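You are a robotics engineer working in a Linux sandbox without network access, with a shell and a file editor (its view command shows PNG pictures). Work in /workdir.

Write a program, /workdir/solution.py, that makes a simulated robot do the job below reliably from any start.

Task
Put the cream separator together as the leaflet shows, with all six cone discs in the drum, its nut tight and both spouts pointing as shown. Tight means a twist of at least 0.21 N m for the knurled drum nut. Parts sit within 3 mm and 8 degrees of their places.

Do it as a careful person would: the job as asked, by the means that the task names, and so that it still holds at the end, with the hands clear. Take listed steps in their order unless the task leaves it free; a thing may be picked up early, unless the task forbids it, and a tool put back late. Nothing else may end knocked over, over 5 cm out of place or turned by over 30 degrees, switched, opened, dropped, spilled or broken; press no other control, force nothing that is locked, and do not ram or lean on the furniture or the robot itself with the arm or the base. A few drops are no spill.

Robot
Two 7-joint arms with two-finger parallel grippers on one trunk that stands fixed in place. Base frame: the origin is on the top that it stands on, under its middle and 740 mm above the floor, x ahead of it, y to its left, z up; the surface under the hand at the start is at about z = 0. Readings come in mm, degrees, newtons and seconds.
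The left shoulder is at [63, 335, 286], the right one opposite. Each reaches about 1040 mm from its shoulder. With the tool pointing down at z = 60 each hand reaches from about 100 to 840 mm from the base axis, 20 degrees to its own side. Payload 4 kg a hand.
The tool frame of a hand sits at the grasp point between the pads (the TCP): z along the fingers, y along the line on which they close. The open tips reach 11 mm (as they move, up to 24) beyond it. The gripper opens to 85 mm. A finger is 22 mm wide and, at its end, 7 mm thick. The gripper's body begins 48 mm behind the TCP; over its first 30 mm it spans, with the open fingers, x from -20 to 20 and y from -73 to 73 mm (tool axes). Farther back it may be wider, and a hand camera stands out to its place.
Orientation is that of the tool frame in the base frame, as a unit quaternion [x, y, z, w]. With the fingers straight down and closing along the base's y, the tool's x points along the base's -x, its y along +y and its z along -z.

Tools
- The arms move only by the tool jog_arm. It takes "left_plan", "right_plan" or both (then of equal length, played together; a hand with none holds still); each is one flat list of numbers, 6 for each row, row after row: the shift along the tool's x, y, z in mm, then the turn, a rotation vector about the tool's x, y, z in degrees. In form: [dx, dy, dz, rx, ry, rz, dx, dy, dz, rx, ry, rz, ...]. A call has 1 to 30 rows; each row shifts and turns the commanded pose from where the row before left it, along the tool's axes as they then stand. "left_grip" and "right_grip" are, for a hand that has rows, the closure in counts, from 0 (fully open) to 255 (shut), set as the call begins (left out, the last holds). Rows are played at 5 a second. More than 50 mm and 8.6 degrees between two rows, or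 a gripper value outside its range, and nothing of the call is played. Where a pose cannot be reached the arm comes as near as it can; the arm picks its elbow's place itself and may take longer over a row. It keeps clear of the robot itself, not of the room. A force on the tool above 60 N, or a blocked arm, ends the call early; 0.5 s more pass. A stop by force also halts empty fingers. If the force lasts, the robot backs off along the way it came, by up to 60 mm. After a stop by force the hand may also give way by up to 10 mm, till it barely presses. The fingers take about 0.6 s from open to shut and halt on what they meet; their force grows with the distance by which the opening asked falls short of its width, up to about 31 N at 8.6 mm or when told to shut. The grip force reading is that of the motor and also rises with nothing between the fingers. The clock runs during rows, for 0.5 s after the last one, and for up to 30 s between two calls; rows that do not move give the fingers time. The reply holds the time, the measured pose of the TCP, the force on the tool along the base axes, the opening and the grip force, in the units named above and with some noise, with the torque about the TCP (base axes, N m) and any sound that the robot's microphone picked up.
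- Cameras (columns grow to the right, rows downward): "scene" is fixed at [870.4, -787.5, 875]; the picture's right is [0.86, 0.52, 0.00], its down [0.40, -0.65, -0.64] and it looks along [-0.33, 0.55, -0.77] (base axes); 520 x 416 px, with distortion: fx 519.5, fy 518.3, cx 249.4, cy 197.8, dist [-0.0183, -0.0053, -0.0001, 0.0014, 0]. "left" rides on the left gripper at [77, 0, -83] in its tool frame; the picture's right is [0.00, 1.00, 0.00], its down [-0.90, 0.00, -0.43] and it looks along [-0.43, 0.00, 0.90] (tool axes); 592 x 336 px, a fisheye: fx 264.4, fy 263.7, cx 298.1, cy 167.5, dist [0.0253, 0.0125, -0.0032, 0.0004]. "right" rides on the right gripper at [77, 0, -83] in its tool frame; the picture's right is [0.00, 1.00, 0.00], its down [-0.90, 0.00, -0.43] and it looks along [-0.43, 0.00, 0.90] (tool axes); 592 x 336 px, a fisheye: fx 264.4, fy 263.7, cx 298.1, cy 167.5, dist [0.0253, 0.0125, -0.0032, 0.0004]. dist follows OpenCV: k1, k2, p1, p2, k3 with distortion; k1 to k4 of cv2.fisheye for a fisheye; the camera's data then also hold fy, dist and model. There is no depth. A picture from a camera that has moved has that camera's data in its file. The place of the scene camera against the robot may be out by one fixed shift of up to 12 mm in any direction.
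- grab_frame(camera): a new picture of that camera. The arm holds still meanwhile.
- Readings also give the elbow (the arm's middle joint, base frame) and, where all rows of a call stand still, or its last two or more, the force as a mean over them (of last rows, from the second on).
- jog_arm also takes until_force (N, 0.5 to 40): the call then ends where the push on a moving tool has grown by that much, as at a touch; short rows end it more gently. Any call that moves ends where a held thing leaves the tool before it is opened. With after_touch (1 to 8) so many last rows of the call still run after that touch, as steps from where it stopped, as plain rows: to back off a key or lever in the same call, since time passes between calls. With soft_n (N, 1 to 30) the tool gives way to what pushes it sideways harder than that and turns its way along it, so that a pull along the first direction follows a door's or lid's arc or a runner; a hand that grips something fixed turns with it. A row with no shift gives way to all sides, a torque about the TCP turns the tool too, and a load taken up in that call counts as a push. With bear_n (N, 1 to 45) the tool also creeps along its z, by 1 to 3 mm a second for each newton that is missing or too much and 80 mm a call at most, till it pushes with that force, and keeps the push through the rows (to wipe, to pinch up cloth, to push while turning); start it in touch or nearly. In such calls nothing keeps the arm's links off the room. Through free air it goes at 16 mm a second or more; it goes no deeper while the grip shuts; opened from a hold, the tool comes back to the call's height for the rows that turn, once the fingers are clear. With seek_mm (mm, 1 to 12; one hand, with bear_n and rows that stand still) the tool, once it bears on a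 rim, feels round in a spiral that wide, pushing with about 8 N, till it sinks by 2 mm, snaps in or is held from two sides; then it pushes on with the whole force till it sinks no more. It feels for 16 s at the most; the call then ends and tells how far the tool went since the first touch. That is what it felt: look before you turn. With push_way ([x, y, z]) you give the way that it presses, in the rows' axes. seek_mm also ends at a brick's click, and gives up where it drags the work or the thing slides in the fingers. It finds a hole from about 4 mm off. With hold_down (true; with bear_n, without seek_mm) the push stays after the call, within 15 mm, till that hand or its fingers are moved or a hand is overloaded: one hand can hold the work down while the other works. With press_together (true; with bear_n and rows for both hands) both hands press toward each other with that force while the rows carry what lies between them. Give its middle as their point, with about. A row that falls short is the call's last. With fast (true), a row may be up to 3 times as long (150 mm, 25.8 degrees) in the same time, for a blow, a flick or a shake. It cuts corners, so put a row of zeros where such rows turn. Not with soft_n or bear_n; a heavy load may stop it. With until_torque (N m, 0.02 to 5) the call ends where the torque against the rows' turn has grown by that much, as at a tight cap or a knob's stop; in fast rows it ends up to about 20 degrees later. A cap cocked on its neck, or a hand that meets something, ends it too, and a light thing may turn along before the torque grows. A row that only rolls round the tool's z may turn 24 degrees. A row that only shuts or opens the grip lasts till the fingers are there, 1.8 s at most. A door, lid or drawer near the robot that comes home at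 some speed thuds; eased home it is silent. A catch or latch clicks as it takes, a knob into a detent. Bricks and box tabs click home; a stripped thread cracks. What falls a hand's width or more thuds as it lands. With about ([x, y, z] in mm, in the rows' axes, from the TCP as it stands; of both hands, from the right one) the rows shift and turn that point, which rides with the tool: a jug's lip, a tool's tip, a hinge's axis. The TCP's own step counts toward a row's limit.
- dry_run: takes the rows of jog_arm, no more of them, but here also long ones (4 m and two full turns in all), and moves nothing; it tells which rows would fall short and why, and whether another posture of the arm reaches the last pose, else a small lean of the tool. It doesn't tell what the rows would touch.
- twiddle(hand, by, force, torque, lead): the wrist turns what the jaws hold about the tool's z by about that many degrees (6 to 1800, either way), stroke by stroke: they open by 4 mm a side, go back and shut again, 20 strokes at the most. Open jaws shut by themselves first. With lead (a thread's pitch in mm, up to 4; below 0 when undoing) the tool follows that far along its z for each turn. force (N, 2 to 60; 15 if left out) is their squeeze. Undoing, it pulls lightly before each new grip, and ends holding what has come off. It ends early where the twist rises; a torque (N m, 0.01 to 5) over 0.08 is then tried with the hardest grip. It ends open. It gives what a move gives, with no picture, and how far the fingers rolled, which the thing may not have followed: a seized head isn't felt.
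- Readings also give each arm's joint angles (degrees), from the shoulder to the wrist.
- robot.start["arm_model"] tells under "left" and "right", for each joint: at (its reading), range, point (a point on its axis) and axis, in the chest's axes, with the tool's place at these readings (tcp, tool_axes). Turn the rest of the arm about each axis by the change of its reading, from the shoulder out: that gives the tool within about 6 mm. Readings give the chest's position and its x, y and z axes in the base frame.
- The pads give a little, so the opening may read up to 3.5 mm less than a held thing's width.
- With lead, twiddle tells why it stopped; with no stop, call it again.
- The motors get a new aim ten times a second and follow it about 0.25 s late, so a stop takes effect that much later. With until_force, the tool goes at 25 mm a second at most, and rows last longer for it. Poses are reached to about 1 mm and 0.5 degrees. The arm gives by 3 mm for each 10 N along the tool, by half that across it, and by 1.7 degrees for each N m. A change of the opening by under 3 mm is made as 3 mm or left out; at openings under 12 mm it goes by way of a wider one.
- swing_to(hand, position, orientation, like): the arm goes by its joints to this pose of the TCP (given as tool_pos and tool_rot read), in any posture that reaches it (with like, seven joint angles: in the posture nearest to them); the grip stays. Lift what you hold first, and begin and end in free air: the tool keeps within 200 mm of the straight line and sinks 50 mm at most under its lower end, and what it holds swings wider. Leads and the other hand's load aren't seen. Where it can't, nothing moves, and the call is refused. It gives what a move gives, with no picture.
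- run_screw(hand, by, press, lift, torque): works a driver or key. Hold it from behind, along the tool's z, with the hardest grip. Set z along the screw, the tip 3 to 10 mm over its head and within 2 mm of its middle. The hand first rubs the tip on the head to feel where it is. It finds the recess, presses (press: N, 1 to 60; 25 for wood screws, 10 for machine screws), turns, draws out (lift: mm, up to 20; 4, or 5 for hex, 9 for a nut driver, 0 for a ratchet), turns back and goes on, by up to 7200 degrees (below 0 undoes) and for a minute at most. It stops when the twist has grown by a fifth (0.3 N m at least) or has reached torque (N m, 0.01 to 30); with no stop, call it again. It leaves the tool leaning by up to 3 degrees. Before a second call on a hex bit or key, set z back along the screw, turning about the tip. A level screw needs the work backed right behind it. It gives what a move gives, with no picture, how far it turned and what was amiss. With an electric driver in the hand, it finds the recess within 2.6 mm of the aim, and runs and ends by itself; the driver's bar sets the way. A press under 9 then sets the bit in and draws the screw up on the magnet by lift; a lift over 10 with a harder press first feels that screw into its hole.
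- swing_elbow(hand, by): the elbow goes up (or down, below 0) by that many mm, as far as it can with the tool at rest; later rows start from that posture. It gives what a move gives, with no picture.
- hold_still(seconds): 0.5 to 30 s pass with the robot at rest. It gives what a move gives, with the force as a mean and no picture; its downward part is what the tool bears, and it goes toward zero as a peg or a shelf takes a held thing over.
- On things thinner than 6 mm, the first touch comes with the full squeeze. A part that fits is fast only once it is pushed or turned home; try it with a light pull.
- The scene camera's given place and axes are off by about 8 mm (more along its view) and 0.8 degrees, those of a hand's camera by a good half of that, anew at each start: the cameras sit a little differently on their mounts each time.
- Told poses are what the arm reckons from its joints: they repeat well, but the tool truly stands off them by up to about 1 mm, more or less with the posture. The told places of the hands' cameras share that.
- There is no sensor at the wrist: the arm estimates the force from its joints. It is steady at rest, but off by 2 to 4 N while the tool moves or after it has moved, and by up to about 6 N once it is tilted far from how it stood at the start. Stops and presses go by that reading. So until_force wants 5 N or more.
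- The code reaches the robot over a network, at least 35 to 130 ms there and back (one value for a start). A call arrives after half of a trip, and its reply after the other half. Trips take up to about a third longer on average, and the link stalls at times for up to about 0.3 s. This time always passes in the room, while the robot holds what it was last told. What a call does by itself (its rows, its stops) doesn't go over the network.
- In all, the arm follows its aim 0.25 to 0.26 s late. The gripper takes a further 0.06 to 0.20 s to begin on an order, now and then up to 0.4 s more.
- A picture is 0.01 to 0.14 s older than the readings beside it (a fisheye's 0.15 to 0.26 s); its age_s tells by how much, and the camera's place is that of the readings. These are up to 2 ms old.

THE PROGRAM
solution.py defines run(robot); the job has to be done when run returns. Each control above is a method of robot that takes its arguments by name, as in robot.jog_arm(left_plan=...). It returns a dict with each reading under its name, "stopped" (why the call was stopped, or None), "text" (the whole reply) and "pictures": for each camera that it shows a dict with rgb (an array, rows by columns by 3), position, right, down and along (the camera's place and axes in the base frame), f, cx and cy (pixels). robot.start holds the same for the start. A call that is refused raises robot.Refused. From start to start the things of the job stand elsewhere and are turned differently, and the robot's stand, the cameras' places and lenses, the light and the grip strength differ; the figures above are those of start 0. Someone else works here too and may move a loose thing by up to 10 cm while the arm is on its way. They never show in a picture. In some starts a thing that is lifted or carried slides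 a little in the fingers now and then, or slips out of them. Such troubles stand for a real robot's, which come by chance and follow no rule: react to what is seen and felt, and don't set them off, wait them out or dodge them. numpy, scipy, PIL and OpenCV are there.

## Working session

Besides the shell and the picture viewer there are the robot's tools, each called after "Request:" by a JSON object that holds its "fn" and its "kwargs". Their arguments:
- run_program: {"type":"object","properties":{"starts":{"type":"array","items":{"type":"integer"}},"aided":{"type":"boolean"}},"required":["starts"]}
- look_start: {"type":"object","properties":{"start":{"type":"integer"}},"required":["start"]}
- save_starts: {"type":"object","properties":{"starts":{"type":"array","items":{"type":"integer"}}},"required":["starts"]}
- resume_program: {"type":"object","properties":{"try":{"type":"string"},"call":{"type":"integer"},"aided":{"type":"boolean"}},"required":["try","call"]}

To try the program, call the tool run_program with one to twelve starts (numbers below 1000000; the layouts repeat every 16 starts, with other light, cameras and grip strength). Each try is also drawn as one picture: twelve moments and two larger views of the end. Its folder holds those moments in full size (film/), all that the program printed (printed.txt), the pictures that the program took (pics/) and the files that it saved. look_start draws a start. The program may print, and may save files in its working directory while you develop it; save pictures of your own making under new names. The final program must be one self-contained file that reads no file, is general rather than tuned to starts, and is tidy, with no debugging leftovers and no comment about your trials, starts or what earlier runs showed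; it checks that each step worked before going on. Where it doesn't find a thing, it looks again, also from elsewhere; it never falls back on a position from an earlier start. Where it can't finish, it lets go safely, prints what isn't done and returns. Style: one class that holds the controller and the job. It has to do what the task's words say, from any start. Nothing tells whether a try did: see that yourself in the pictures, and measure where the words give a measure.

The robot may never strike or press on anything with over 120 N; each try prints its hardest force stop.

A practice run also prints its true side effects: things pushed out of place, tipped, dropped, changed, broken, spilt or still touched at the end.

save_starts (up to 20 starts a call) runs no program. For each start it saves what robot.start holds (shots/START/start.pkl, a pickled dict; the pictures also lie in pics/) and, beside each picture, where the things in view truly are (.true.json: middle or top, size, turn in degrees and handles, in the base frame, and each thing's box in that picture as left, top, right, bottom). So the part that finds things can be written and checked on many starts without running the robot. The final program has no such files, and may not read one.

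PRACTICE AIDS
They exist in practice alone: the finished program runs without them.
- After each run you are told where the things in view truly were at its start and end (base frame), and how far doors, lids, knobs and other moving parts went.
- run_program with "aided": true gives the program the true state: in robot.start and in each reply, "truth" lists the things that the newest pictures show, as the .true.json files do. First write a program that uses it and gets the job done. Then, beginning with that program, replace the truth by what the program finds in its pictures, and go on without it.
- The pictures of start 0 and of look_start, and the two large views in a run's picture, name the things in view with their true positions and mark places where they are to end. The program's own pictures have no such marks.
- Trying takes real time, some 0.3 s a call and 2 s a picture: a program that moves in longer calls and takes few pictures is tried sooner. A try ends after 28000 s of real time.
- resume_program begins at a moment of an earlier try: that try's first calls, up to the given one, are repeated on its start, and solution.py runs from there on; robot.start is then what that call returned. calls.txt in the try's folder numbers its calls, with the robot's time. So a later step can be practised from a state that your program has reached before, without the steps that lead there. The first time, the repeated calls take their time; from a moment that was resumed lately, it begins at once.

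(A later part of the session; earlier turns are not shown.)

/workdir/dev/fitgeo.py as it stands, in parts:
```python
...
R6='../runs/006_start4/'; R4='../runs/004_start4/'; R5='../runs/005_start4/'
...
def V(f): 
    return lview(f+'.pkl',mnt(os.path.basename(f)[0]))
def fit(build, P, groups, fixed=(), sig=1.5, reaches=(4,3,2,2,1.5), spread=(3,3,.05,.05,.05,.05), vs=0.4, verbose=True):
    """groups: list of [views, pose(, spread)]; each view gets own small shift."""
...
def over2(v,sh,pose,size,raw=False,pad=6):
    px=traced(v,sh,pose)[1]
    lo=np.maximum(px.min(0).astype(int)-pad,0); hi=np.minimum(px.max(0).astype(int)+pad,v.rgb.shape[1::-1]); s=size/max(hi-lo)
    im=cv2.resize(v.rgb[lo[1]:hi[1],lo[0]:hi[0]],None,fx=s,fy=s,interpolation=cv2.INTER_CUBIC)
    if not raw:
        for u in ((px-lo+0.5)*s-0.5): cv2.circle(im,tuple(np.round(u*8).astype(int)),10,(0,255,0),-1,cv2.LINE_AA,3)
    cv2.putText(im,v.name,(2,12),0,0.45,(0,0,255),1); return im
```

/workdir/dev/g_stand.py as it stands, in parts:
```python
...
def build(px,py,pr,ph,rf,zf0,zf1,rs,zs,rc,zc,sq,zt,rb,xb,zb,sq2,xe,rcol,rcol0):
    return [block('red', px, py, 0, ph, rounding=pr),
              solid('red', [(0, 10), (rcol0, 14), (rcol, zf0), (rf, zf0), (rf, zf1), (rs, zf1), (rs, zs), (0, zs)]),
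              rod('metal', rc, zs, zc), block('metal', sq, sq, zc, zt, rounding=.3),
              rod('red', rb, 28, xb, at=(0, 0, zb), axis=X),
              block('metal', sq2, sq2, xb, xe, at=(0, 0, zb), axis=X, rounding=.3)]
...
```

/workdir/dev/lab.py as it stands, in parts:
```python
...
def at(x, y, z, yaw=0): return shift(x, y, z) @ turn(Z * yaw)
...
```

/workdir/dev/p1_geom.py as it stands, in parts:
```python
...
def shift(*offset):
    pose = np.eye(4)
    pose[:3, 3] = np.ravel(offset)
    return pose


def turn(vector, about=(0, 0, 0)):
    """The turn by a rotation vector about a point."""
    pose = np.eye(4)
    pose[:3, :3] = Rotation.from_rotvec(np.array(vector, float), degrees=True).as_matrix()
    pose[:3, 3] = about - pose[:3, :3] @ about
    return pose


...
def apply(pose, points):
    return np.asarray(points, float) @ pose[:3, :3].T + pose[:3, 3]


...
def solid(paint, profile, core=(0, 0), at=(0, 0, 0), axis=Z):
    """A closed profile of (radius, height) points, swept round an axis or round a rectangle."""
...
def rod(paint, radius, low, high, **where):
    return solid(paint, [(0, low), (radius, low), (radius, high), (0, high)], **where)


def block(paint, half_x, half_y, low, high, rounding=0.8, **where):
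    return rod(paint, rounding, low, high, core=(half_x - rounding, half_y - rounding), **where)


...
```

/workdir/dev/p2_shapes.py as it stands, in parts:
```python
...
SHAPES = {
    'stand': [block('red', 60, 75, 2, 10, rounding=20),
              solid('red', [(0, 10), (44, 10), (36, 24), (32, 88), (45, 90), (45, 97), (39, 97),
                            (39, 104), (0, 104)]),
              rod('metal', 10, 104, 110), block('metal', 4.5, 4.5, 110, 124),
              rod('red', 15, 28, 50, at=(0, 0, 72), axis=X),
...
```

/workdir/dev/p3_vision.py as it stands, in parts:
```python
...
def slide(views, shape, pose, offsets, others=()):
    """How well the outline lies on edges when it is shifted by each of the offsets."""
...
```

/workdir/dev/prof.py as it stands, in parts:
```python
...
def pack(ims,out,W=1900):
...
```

View /workdir/v/a.png

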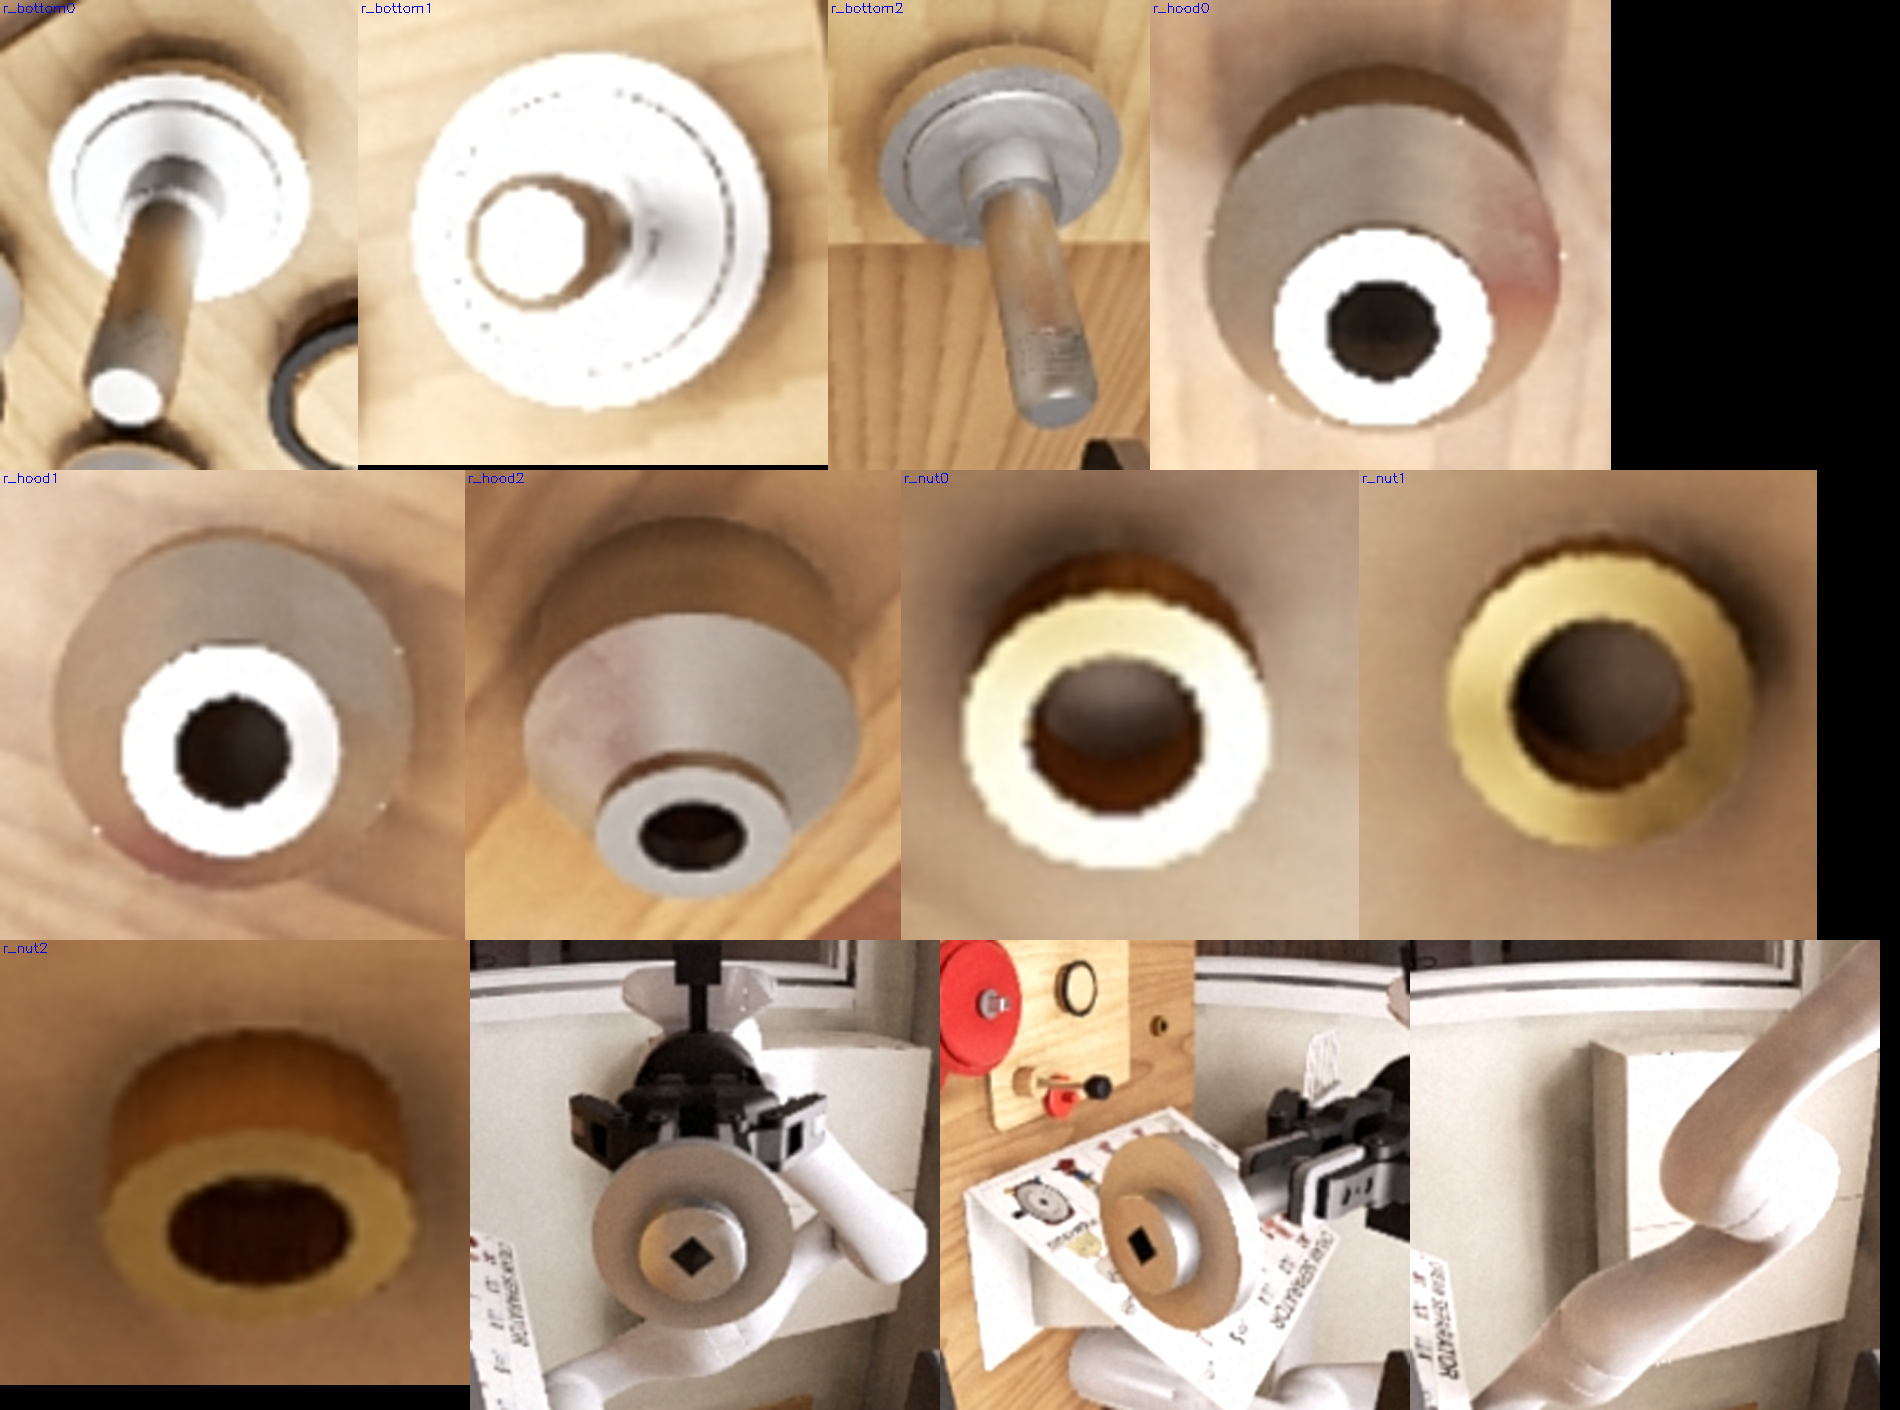

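```bash
cd /workdir/dev; cat > g_drum.py <<'EOF'
from fitgeo import *
ims=[]
def go(build,P,G,fixed=(),pick=None,size=470):
    for i in range(2): P=fit(build,P,G,fixed=fixed,vs=.6,verbose=i==1,reaches=(3,2,2,1.5))
    vs=[(v,g[1]) for g in G for v in g[0]]
    for i in pick: v,p=vs[i]; ims.append(over2(v,build(**P),shift(v.d)@p,size))
def b(z0,z1,rs,zs,rc,zc,rt,rtop,zch,R,H): return [solid('metal',[(0,0),(15,0),(15,z0),(R,z0),(R,z1),(rs,z1),(rs,zs),(rc,zs),(rc,zc),(rt,zc),(rt,zch),(rtop,H),(0,H)])]
go(b,dict(z0=6,z1=14,rs=23.3,zs=17,rc=11,zc=31,rt=8,rtop=6,zch=80,R=29,H=83),[[[V(R6+f'r_bottom{i}') for i in range(3)],at(521,-401,10)],[[V(R4+'r_bott_a'),V(R4+'r_bott_b')],at(471,-413,10)]],pick=[0,2,3,4])
def b(R,z1,rn,z2,H,rh): return [solid('metal',[(26,0),(R,0),(R,z1),(rn,z2),(rn,H),(rh,H),(rh,44),(26,24)])]
go(b,dict(R=29,z1=26,rn=15,z2=45,H=49,rh=8.7),[[[V(R6+f'r_hood{i}') for i in range(3)]+[V(R4+'r_hood_a'),V(R4+'r_hood_b')],at(673,-75,0)]],pick=[0,2,3])
def b(R,r,H): return [solid('brass',[(r,0),(R,0),(R,H),(r,H)])]
vs=[V(R6+f'r_nut{i}') for i in range(3)]+[V(R4+'r_nut_a')]
offs=np.array([(x,y,0) for x in np.arange(-12,12) for y in np.arange(-12,12)],float); s=slide(vs,b(14.5,8.3,14),at(453,-533,0),offs); print(offs[s.argmax()],s.max())
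go(b,dict(R=14.5,r=8.3,H=14),[[vs,shift(offs[s.argmax()])@at(453,-533,0)]],pick=[0,2])
def b(R,z1,rt,H,rh): return [solid('metal',[(22,0),(R,0),(R,z1),(rt,H),(rh,H),(rh,13),(11,13)])]
vs=[V(R6+f'r_disc{i}') for i in range(3)]
go(b,dict(R=24,z1=2.5,rt=13,H=16,rh=9),[[vs+[V(R4+'r_disc_a'),V(R4+'r_disc_b')],at(x,y,21)] for x,y in ((595,-321),(675,-321),(595,-236))],pick=[0,2,5,7])
def b(R,r,H): return [solid('black',[(r,0),(R,0),(R,H),(r,H)])]
go(b,dict(R=29,r=24,H=4),[[[V(R6+f'r_ring{i}') for i in range(3)]+[V(R4+'r_ring_a'),V(R4+'r_ring_b')],at(515,-321,22)]],pick=[0,2])
pack(ims,'../v/a.png')
EOF
time python3 g_drum.py
```

```text
support 0.653 z0=7.99 z1=16.22 rs=24.00 zs=18.32 rc=10.95 zc=31.70 rt=8.06 rtop=6.08 zch=79.70 R=29.15 H=83.43
   [ 522.28 -400.4    10.  ] tilt 0.0 yaw -0.0  dview [0.13 0.04 0.07]
   [ 470.94 -412.58   10.01] tilt 0.0 yaw 0.0  dview [0.2  0.05 0.19]
support 0.734 R=29.16 z1=29.01 rn=15.72 z2=45.65 H=49.50 rh=8.52
   [673.4 -74.    0. ] tilt 0.0 yaw 0.0  dview [0.1  0.12 0.16]
[ 1. -1.  0.] 0.7171484659342647
support 0.792 R=14.14 r=8.28 H=11.97
   [ 454.23 -534.45   -0.  ] tilt 0.0 yaw -0.0  dview [0.08 0.02 0.02]
support 0.552 R=23.92 z1=1.76 rt=12.66 H=15.85 rh=8.48
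   [ 595.73 -320.28   21.  ] tilt 0.0 yaw 0.0  dview [0.52 0.49 0.2 ]
   [ 675.94 -319.76   21.  ] tilt 0.0 yaw -0.0  dview [0.53 0.5  0.21]
   [ 595.3  -235.05   21.  ] tilt 0.0 yaw -0.0  dview [0.5  0.48 0.19]
support 0.737 R=29.10 r=22.93 H=2.72
   [ 515.74 -320.79   22.  ] tilt 0.0 yaw 0.0  dview [0.07 0.14 0.04]
real	0m3.970s
user	0m5.676s
sys	0m0.079s
```

View /workdir/v/a.png

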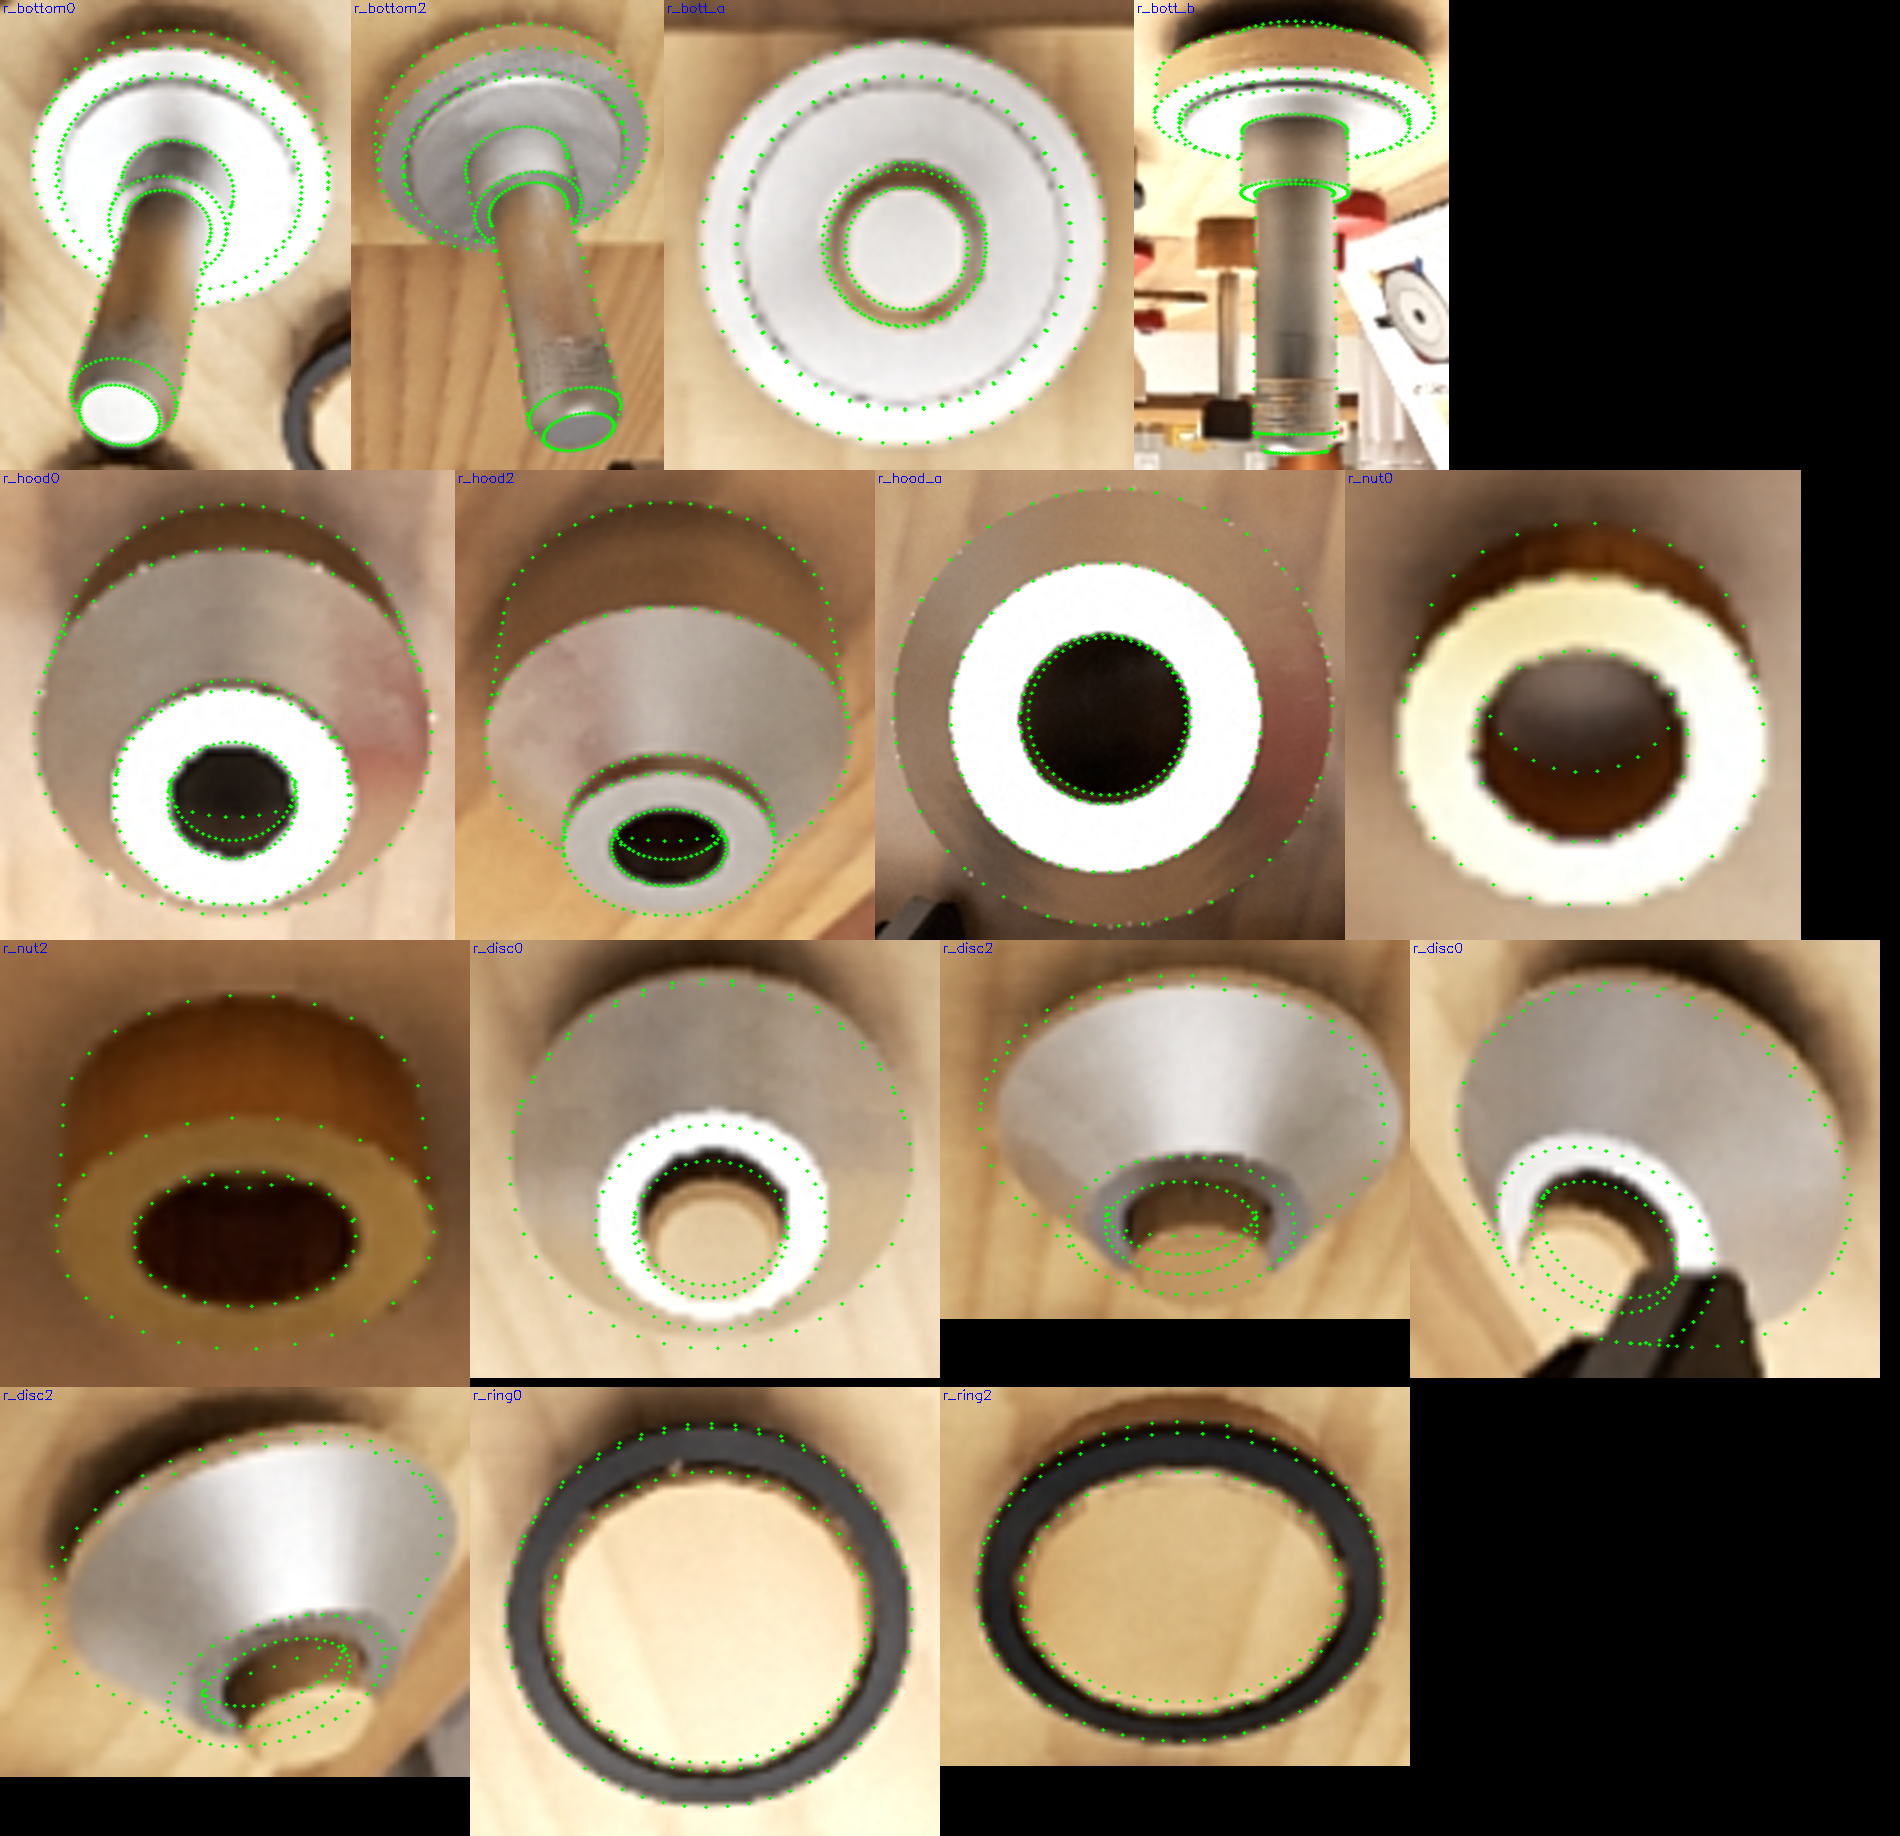

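```bash
cd /workdir/dev; cat > t2.py <<'EOF'
from fitgeo import *
ims=[]
def sp(c,yaw,off): return at(*(np.array(c)+apply(turn(Z*yaw),off)),yaw)
blue=sp((632,171,10),38,(13.5,19,0))@turn(Z*230); yel=sp((527,180,10),138,(-13.5,19,0))@turn(Z*310)
crank=shift(423+27,149-34.5,21)@turn(Z*-2)@turn(-X*90)@turn(Z*180)
for n,key,p in [('l_crank','crank',crank),('l_blue','skim milk spout',blue),('l_yellow','cream spout',yel),('l_chamber','float chamber',at(653,369,10))]:
    for i in range(3):
        v=V(R6+f'{n}{i}'); ims.append(over2(v,SHAPES[key],p,470,True,pad=8))
pack(ims,'../v/a.png')
EOF
python3 t2.py
```

```text
(no output)
```

View /workdir/v/a.png

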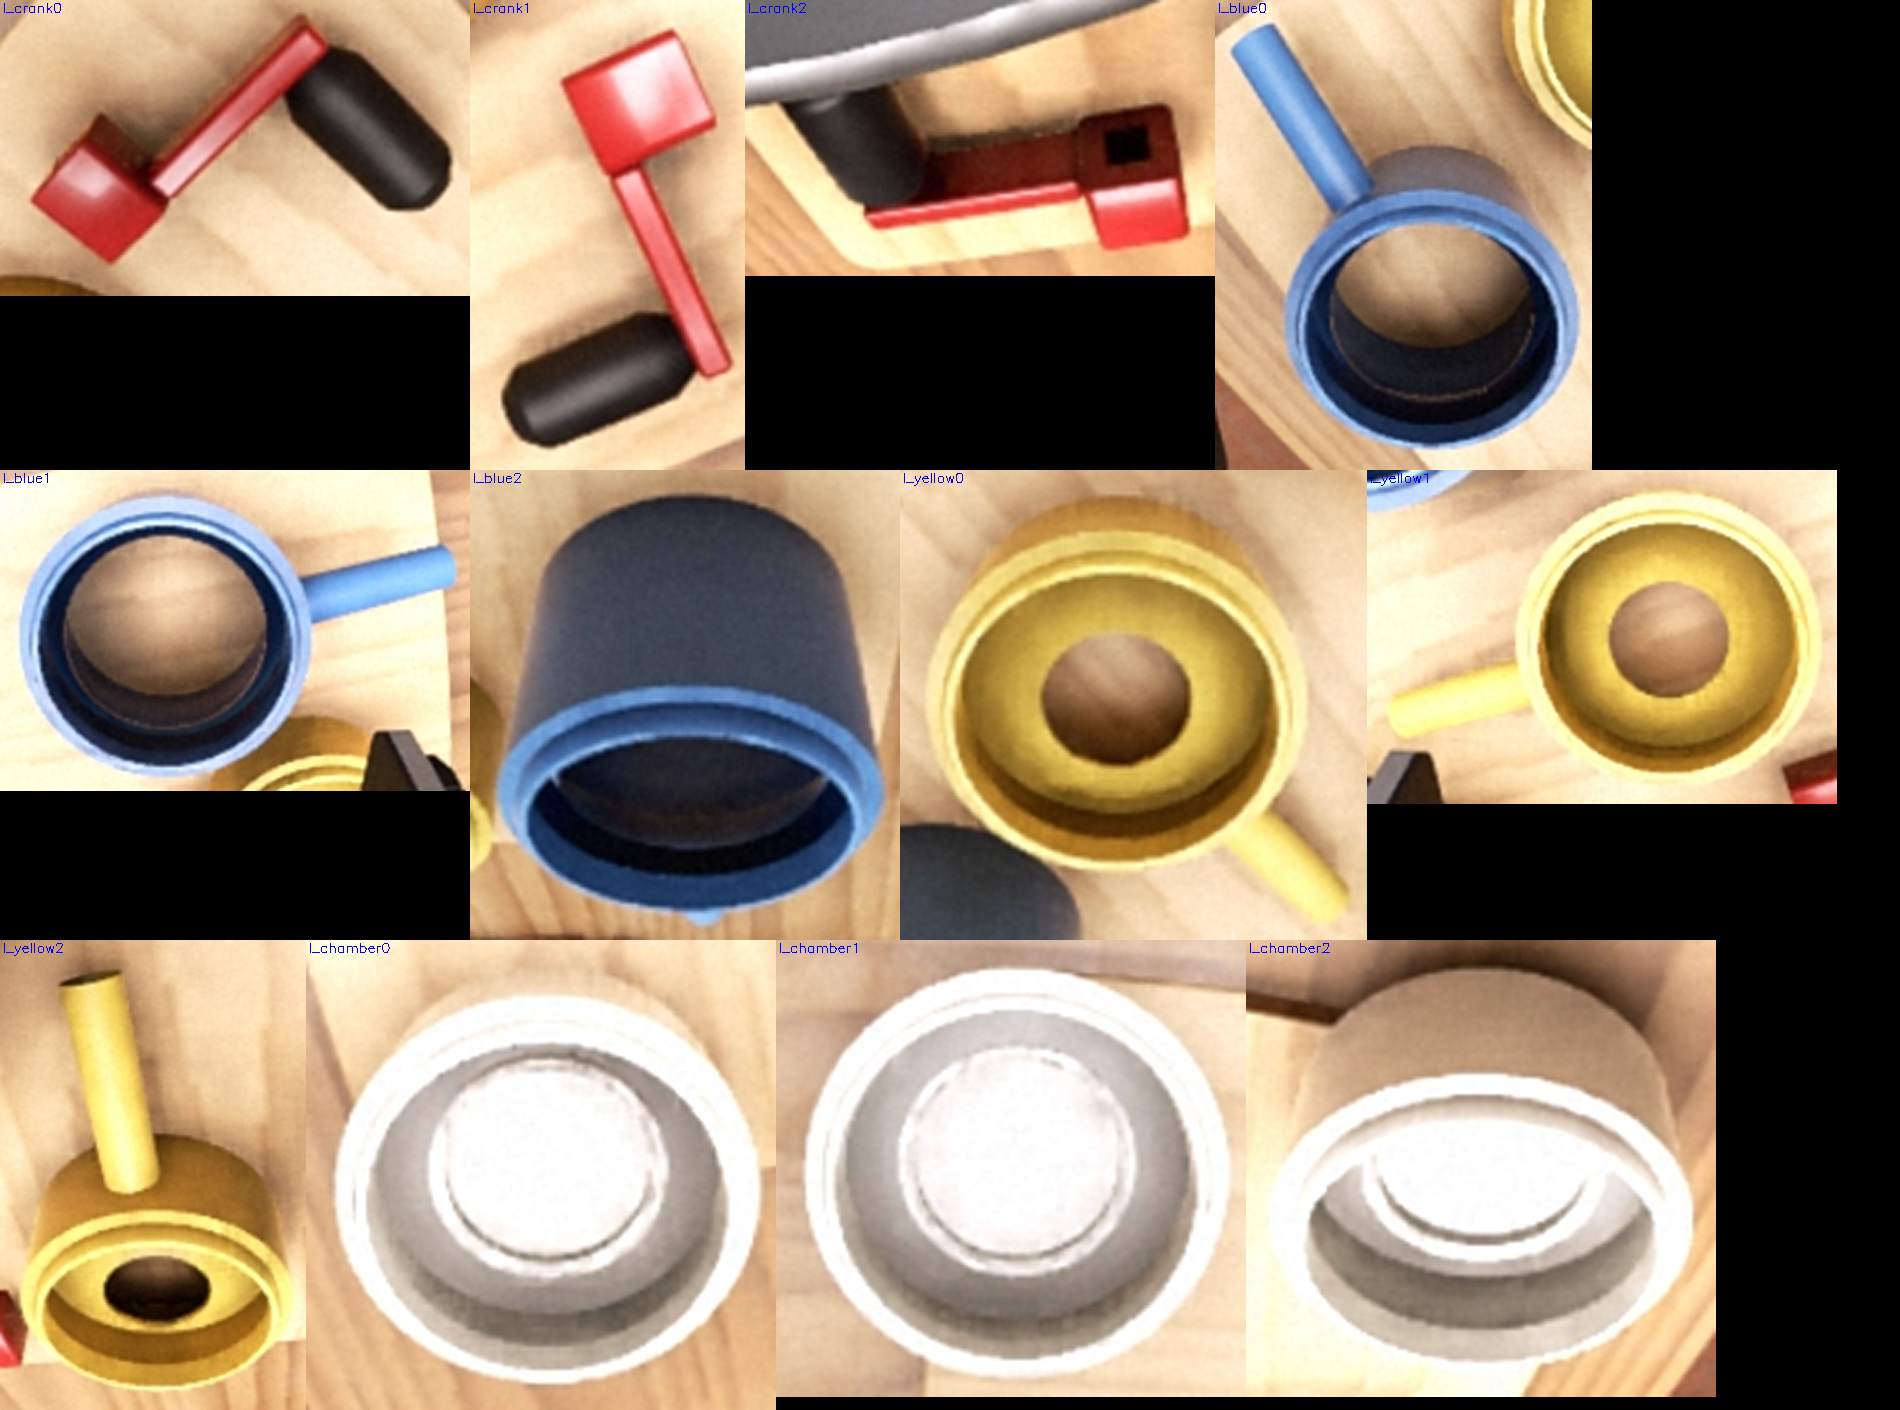

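```bash
cd /workdir/dev; cat > g_left.py <<'EOF'
from fitgeo import *
ims=[]
def go(build,P,G,fixed=(),pick=None,size=420,n=2):
    for i in range(n): P=fit(build,P,G,fixed=fixed,vs=.6,verbose=i==n-1,reaches=(4,3,2,1.5))
    vs=[(v,g[1]) for g in G for v in g[0]]
    for i in pick: v,p=vs[i]; ims.append(over2(v,build(**P),shift(v.d)@p,size))
def sp(c,yaw,off): return at(*(np.array(c)+apply(turn(Z*yaw),off)),yaw)
blue=sp((632,171,10),38,(13.5,19,0))@turn(Z*230); yel=sp((527,180,10),138,(-13.5,19,0))@turn(Z*310)
crank=shift(423+27,149-34.5,21)@turn(Z*-2)@turn(-X*90)@turn(Z*180)
L=lambda n,*a:[V(R6+f'{n}{i}') for i in range(3)]+[V(R4+x) for x in a]
def b(hw,hl,sq,aw,a0,a1,ax,hx,hr,h1,h2,h3,hr0,hr3):
    return [solid('red',[(0.1,0),(hw-sq,0),(hw-sq,hl),(0.1,hl)],core=(sq,sq)) if 0 else block('red',hw,hw,0,hl,rounding=1), block('black',sq,sq,-.01,hl+.01,rounding=.2), block('red',(ax-11)/2,aw,a0,a1,at=((ax+11)/2,0,0)),
      solid('black',[(0,a1),(hr0,a1),(hr,h1),(hr,h2),(hr3,h3),(0,h3)],at=(hx,0,0))]
go(b,dict(hw=11,hl=25,sq=4.8,aw=7,a0=18,a1=25,ax=62,hx=55,hr=10.5,h1=31,h2=64,h3=69,hr0=6,hr3=6),[[L('l_crank','l_crank_a','l_crank_b','r_crank_b'),crank,(3,3,.3,1,1,3)]],pick=[0,1,2,3,4])
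def cupb(R,H,zs,rl,ri,zi,rw): return [(rw,0),(R,0),(R,zs),(rl,zs),(rl,H),(ri,H),(ri,zi),(rw,zi)]
def pipeb(pr,pz,px,ps): return rod('x',pr,0,np.hypot(px-42,ps),at=(42,0,pz),axis=(px-42,0,-ps))
def b(R,H,zs,rl,ri,zi,rw,pr,pz,px,ps): return [solid('x',cupb(R,H,zs,rl,ri,zi,rw)),pipeb(pr,pz,px,ps)]
go(b,dict(R=43.5,H=68,zs=61,rl=39,ri=35,zi=54,rw=40,pr=6.5,pz=42,px=102,ps=12),[[L('l_blue','l_blue_a','l_blue_b','l_spouts_b'),blue,(3,3,.1,.05,.05,2)]],pick=[0,2,4],n=3)
def b(R,H,zs,rl,ri,zi,rw,pr,pz,px,ps,f0,f1,fr): return [solid('x',cupb(R,H,zs,rl,ri,zi,rw)+[(rw,f0),(fr,f1),(fr,f1-2),(rw,f0-2)]),pipeb(pr,pz,px,ps)]
go(b,dict(R=43.5,H=42,zs=35,rl=39,ri=35,zi=28,rw=40,pr=6.5,pz=20,px=102,ps=12,f0=16,f1=24,fr=17),[[L('l_yellow','l_yell_a','l_spouts_b'),yel,(3,3,.1,.05,.05,2)]],pick=[0,2,3],n=3)
def b(R,H,zs,rl,ri,zi,rw,f0,f1,r0,r1): return [solid('x',cupb(R,H,zs,rl,ri,zi,rw)+[(rw,f0),(r1,f0),(r1,f1),(r0,f1),(r0,f0),(0,f0),(0,f0-2),(rw,f0-2)])]
go(b,dict(R=43.5,H=42,zs=35,rl=39,ri=35,zi=28,rw=40,f0=12,f1=17,r0=23.5,r1=27),[[L('l_chamber','l_cham_a','l_cham_b'),at(653,369,10)]],pick=[0,2,4])
pack(ims,'../v/a.png')
EOF
time python3 g_left.py
```

```text
support 0.486 hw=10.52 hl=24.50 sq=4.68 aw=7.05 a0=18.63 a1=24.30 ax=62.22 hx=54.41 hr=10.78 h1=31.03 h2=63.84 h3=69.26 hr0=6.46 hr3=6.56
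   [449.1  114.37  20.79] tilt 90.3 yaw 178.8  dview [0.18 0.11 0.08]
support 0.720 R=43.67 H=67.51 zs=61.51 rl=39.59 ri=36.22 zi=57.46 rw=40.37 pr=7.91 pz=43.58 px=100.27 ps=10.36
   [631.05 194.28  10.01] tilt 0.0 yaw -91.5  dview [0.27 0.26 0.1 ]
support 0.700 R=44.05 H=41.07 zs=35.06 rl=39.88 ri=36.23 zi=31.45 rw=39.75 pr=7.90 pz=20.21 px=100.77 ps=11.22 f0=13.93 f1=26.87 fr=17.86
   [524.93 156.73  10.01] tilt 0.0 yaw 88.5  dview [0.25 0.08 0.09]
support 0.649 R=44.13 H=40.90 zs=35.53 rl=39.87 ri=36.13 zi=31.52 rw=39.75 f0=11.61 f1=16.74 r0=22.99 r1=26.87
   [652.67 368.96  10.  ] tilt 0.0 yaw -0.0  dview [0.19 0.4  0.07]
real	0m10.070s
user	0m14.433s
sys	0m0.064s
```

View /workdir/v/a.png

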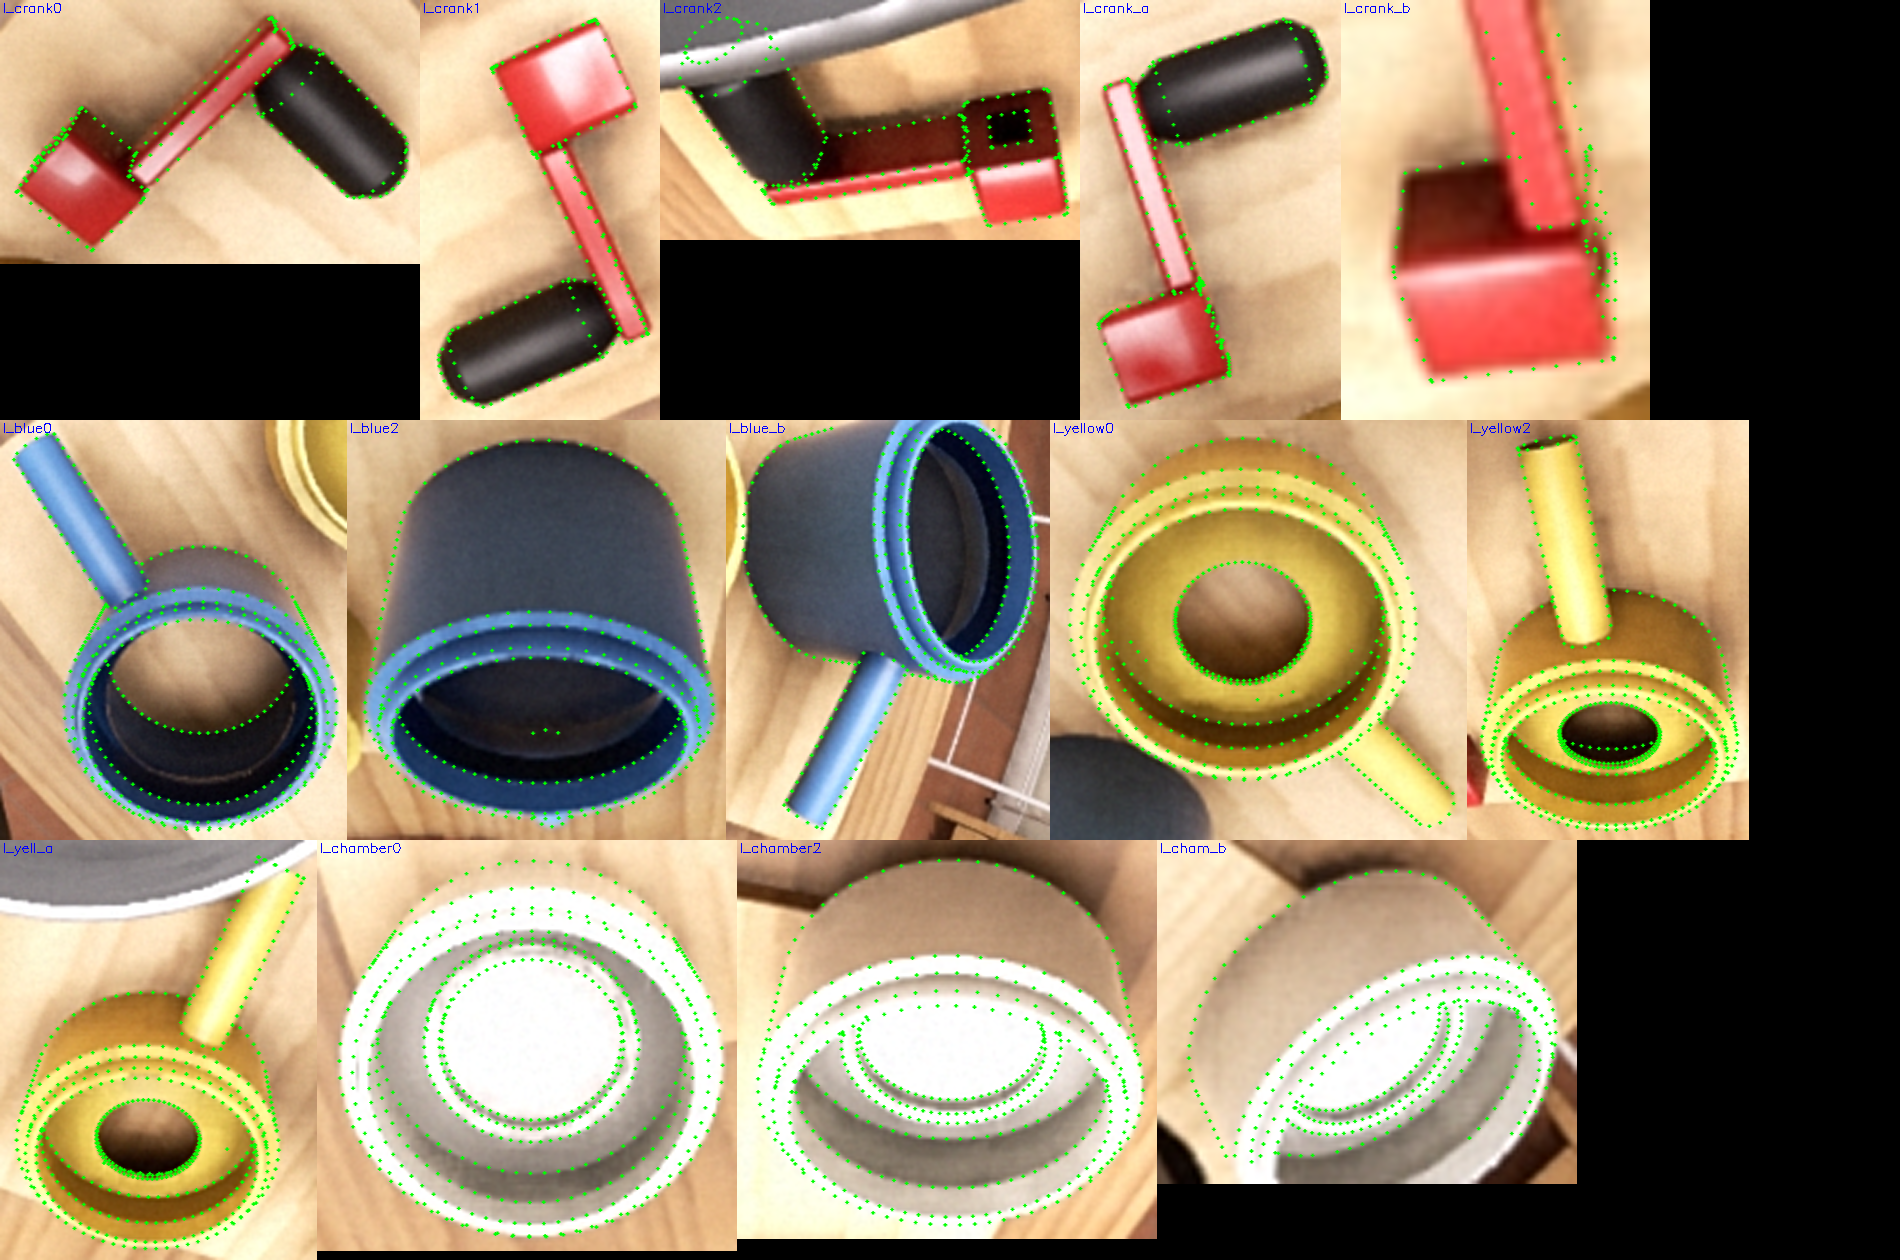

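```bash
cd /workdir/dev; cat > t2.py <<'EOF'
from fitgeo import *
ims=[]
for n,key,p in [('l_tank','milk tank',at(446,314,10)),('r_float','float',at(410,-288,10)),('r_tap','tap',at(420,-236,10))]:
    for i in range(3):
        v=V(R6+f'{n}{i}'); ims.append(over2(v,SHAPES[key],p,470,True,pad=18))
for n in ('l_tank_a','l_tank_b'): ims.append(over2(V(R4+n),SHAPES['milk tank'],at(446,314,10),470,True,pad=18))
for n in ('r_tap_a','r_tap_b'): ims.append(over2(V(R4+n),SHAPES['tap'],at(420,-236,10),470,True,pad=18))
for n in ('r_tank_under0','r_tank_under1'):
    v=V(R5+n); ims.append(cv2.resize(v.rgb[0:336,120:476],None,fx=1.3,fy=1.3,interpolation=cv2.INTER_CUBIC))
pack(ims,'../v/a.png')
EOF
python3 t2.py
```

```text
(no output)
```

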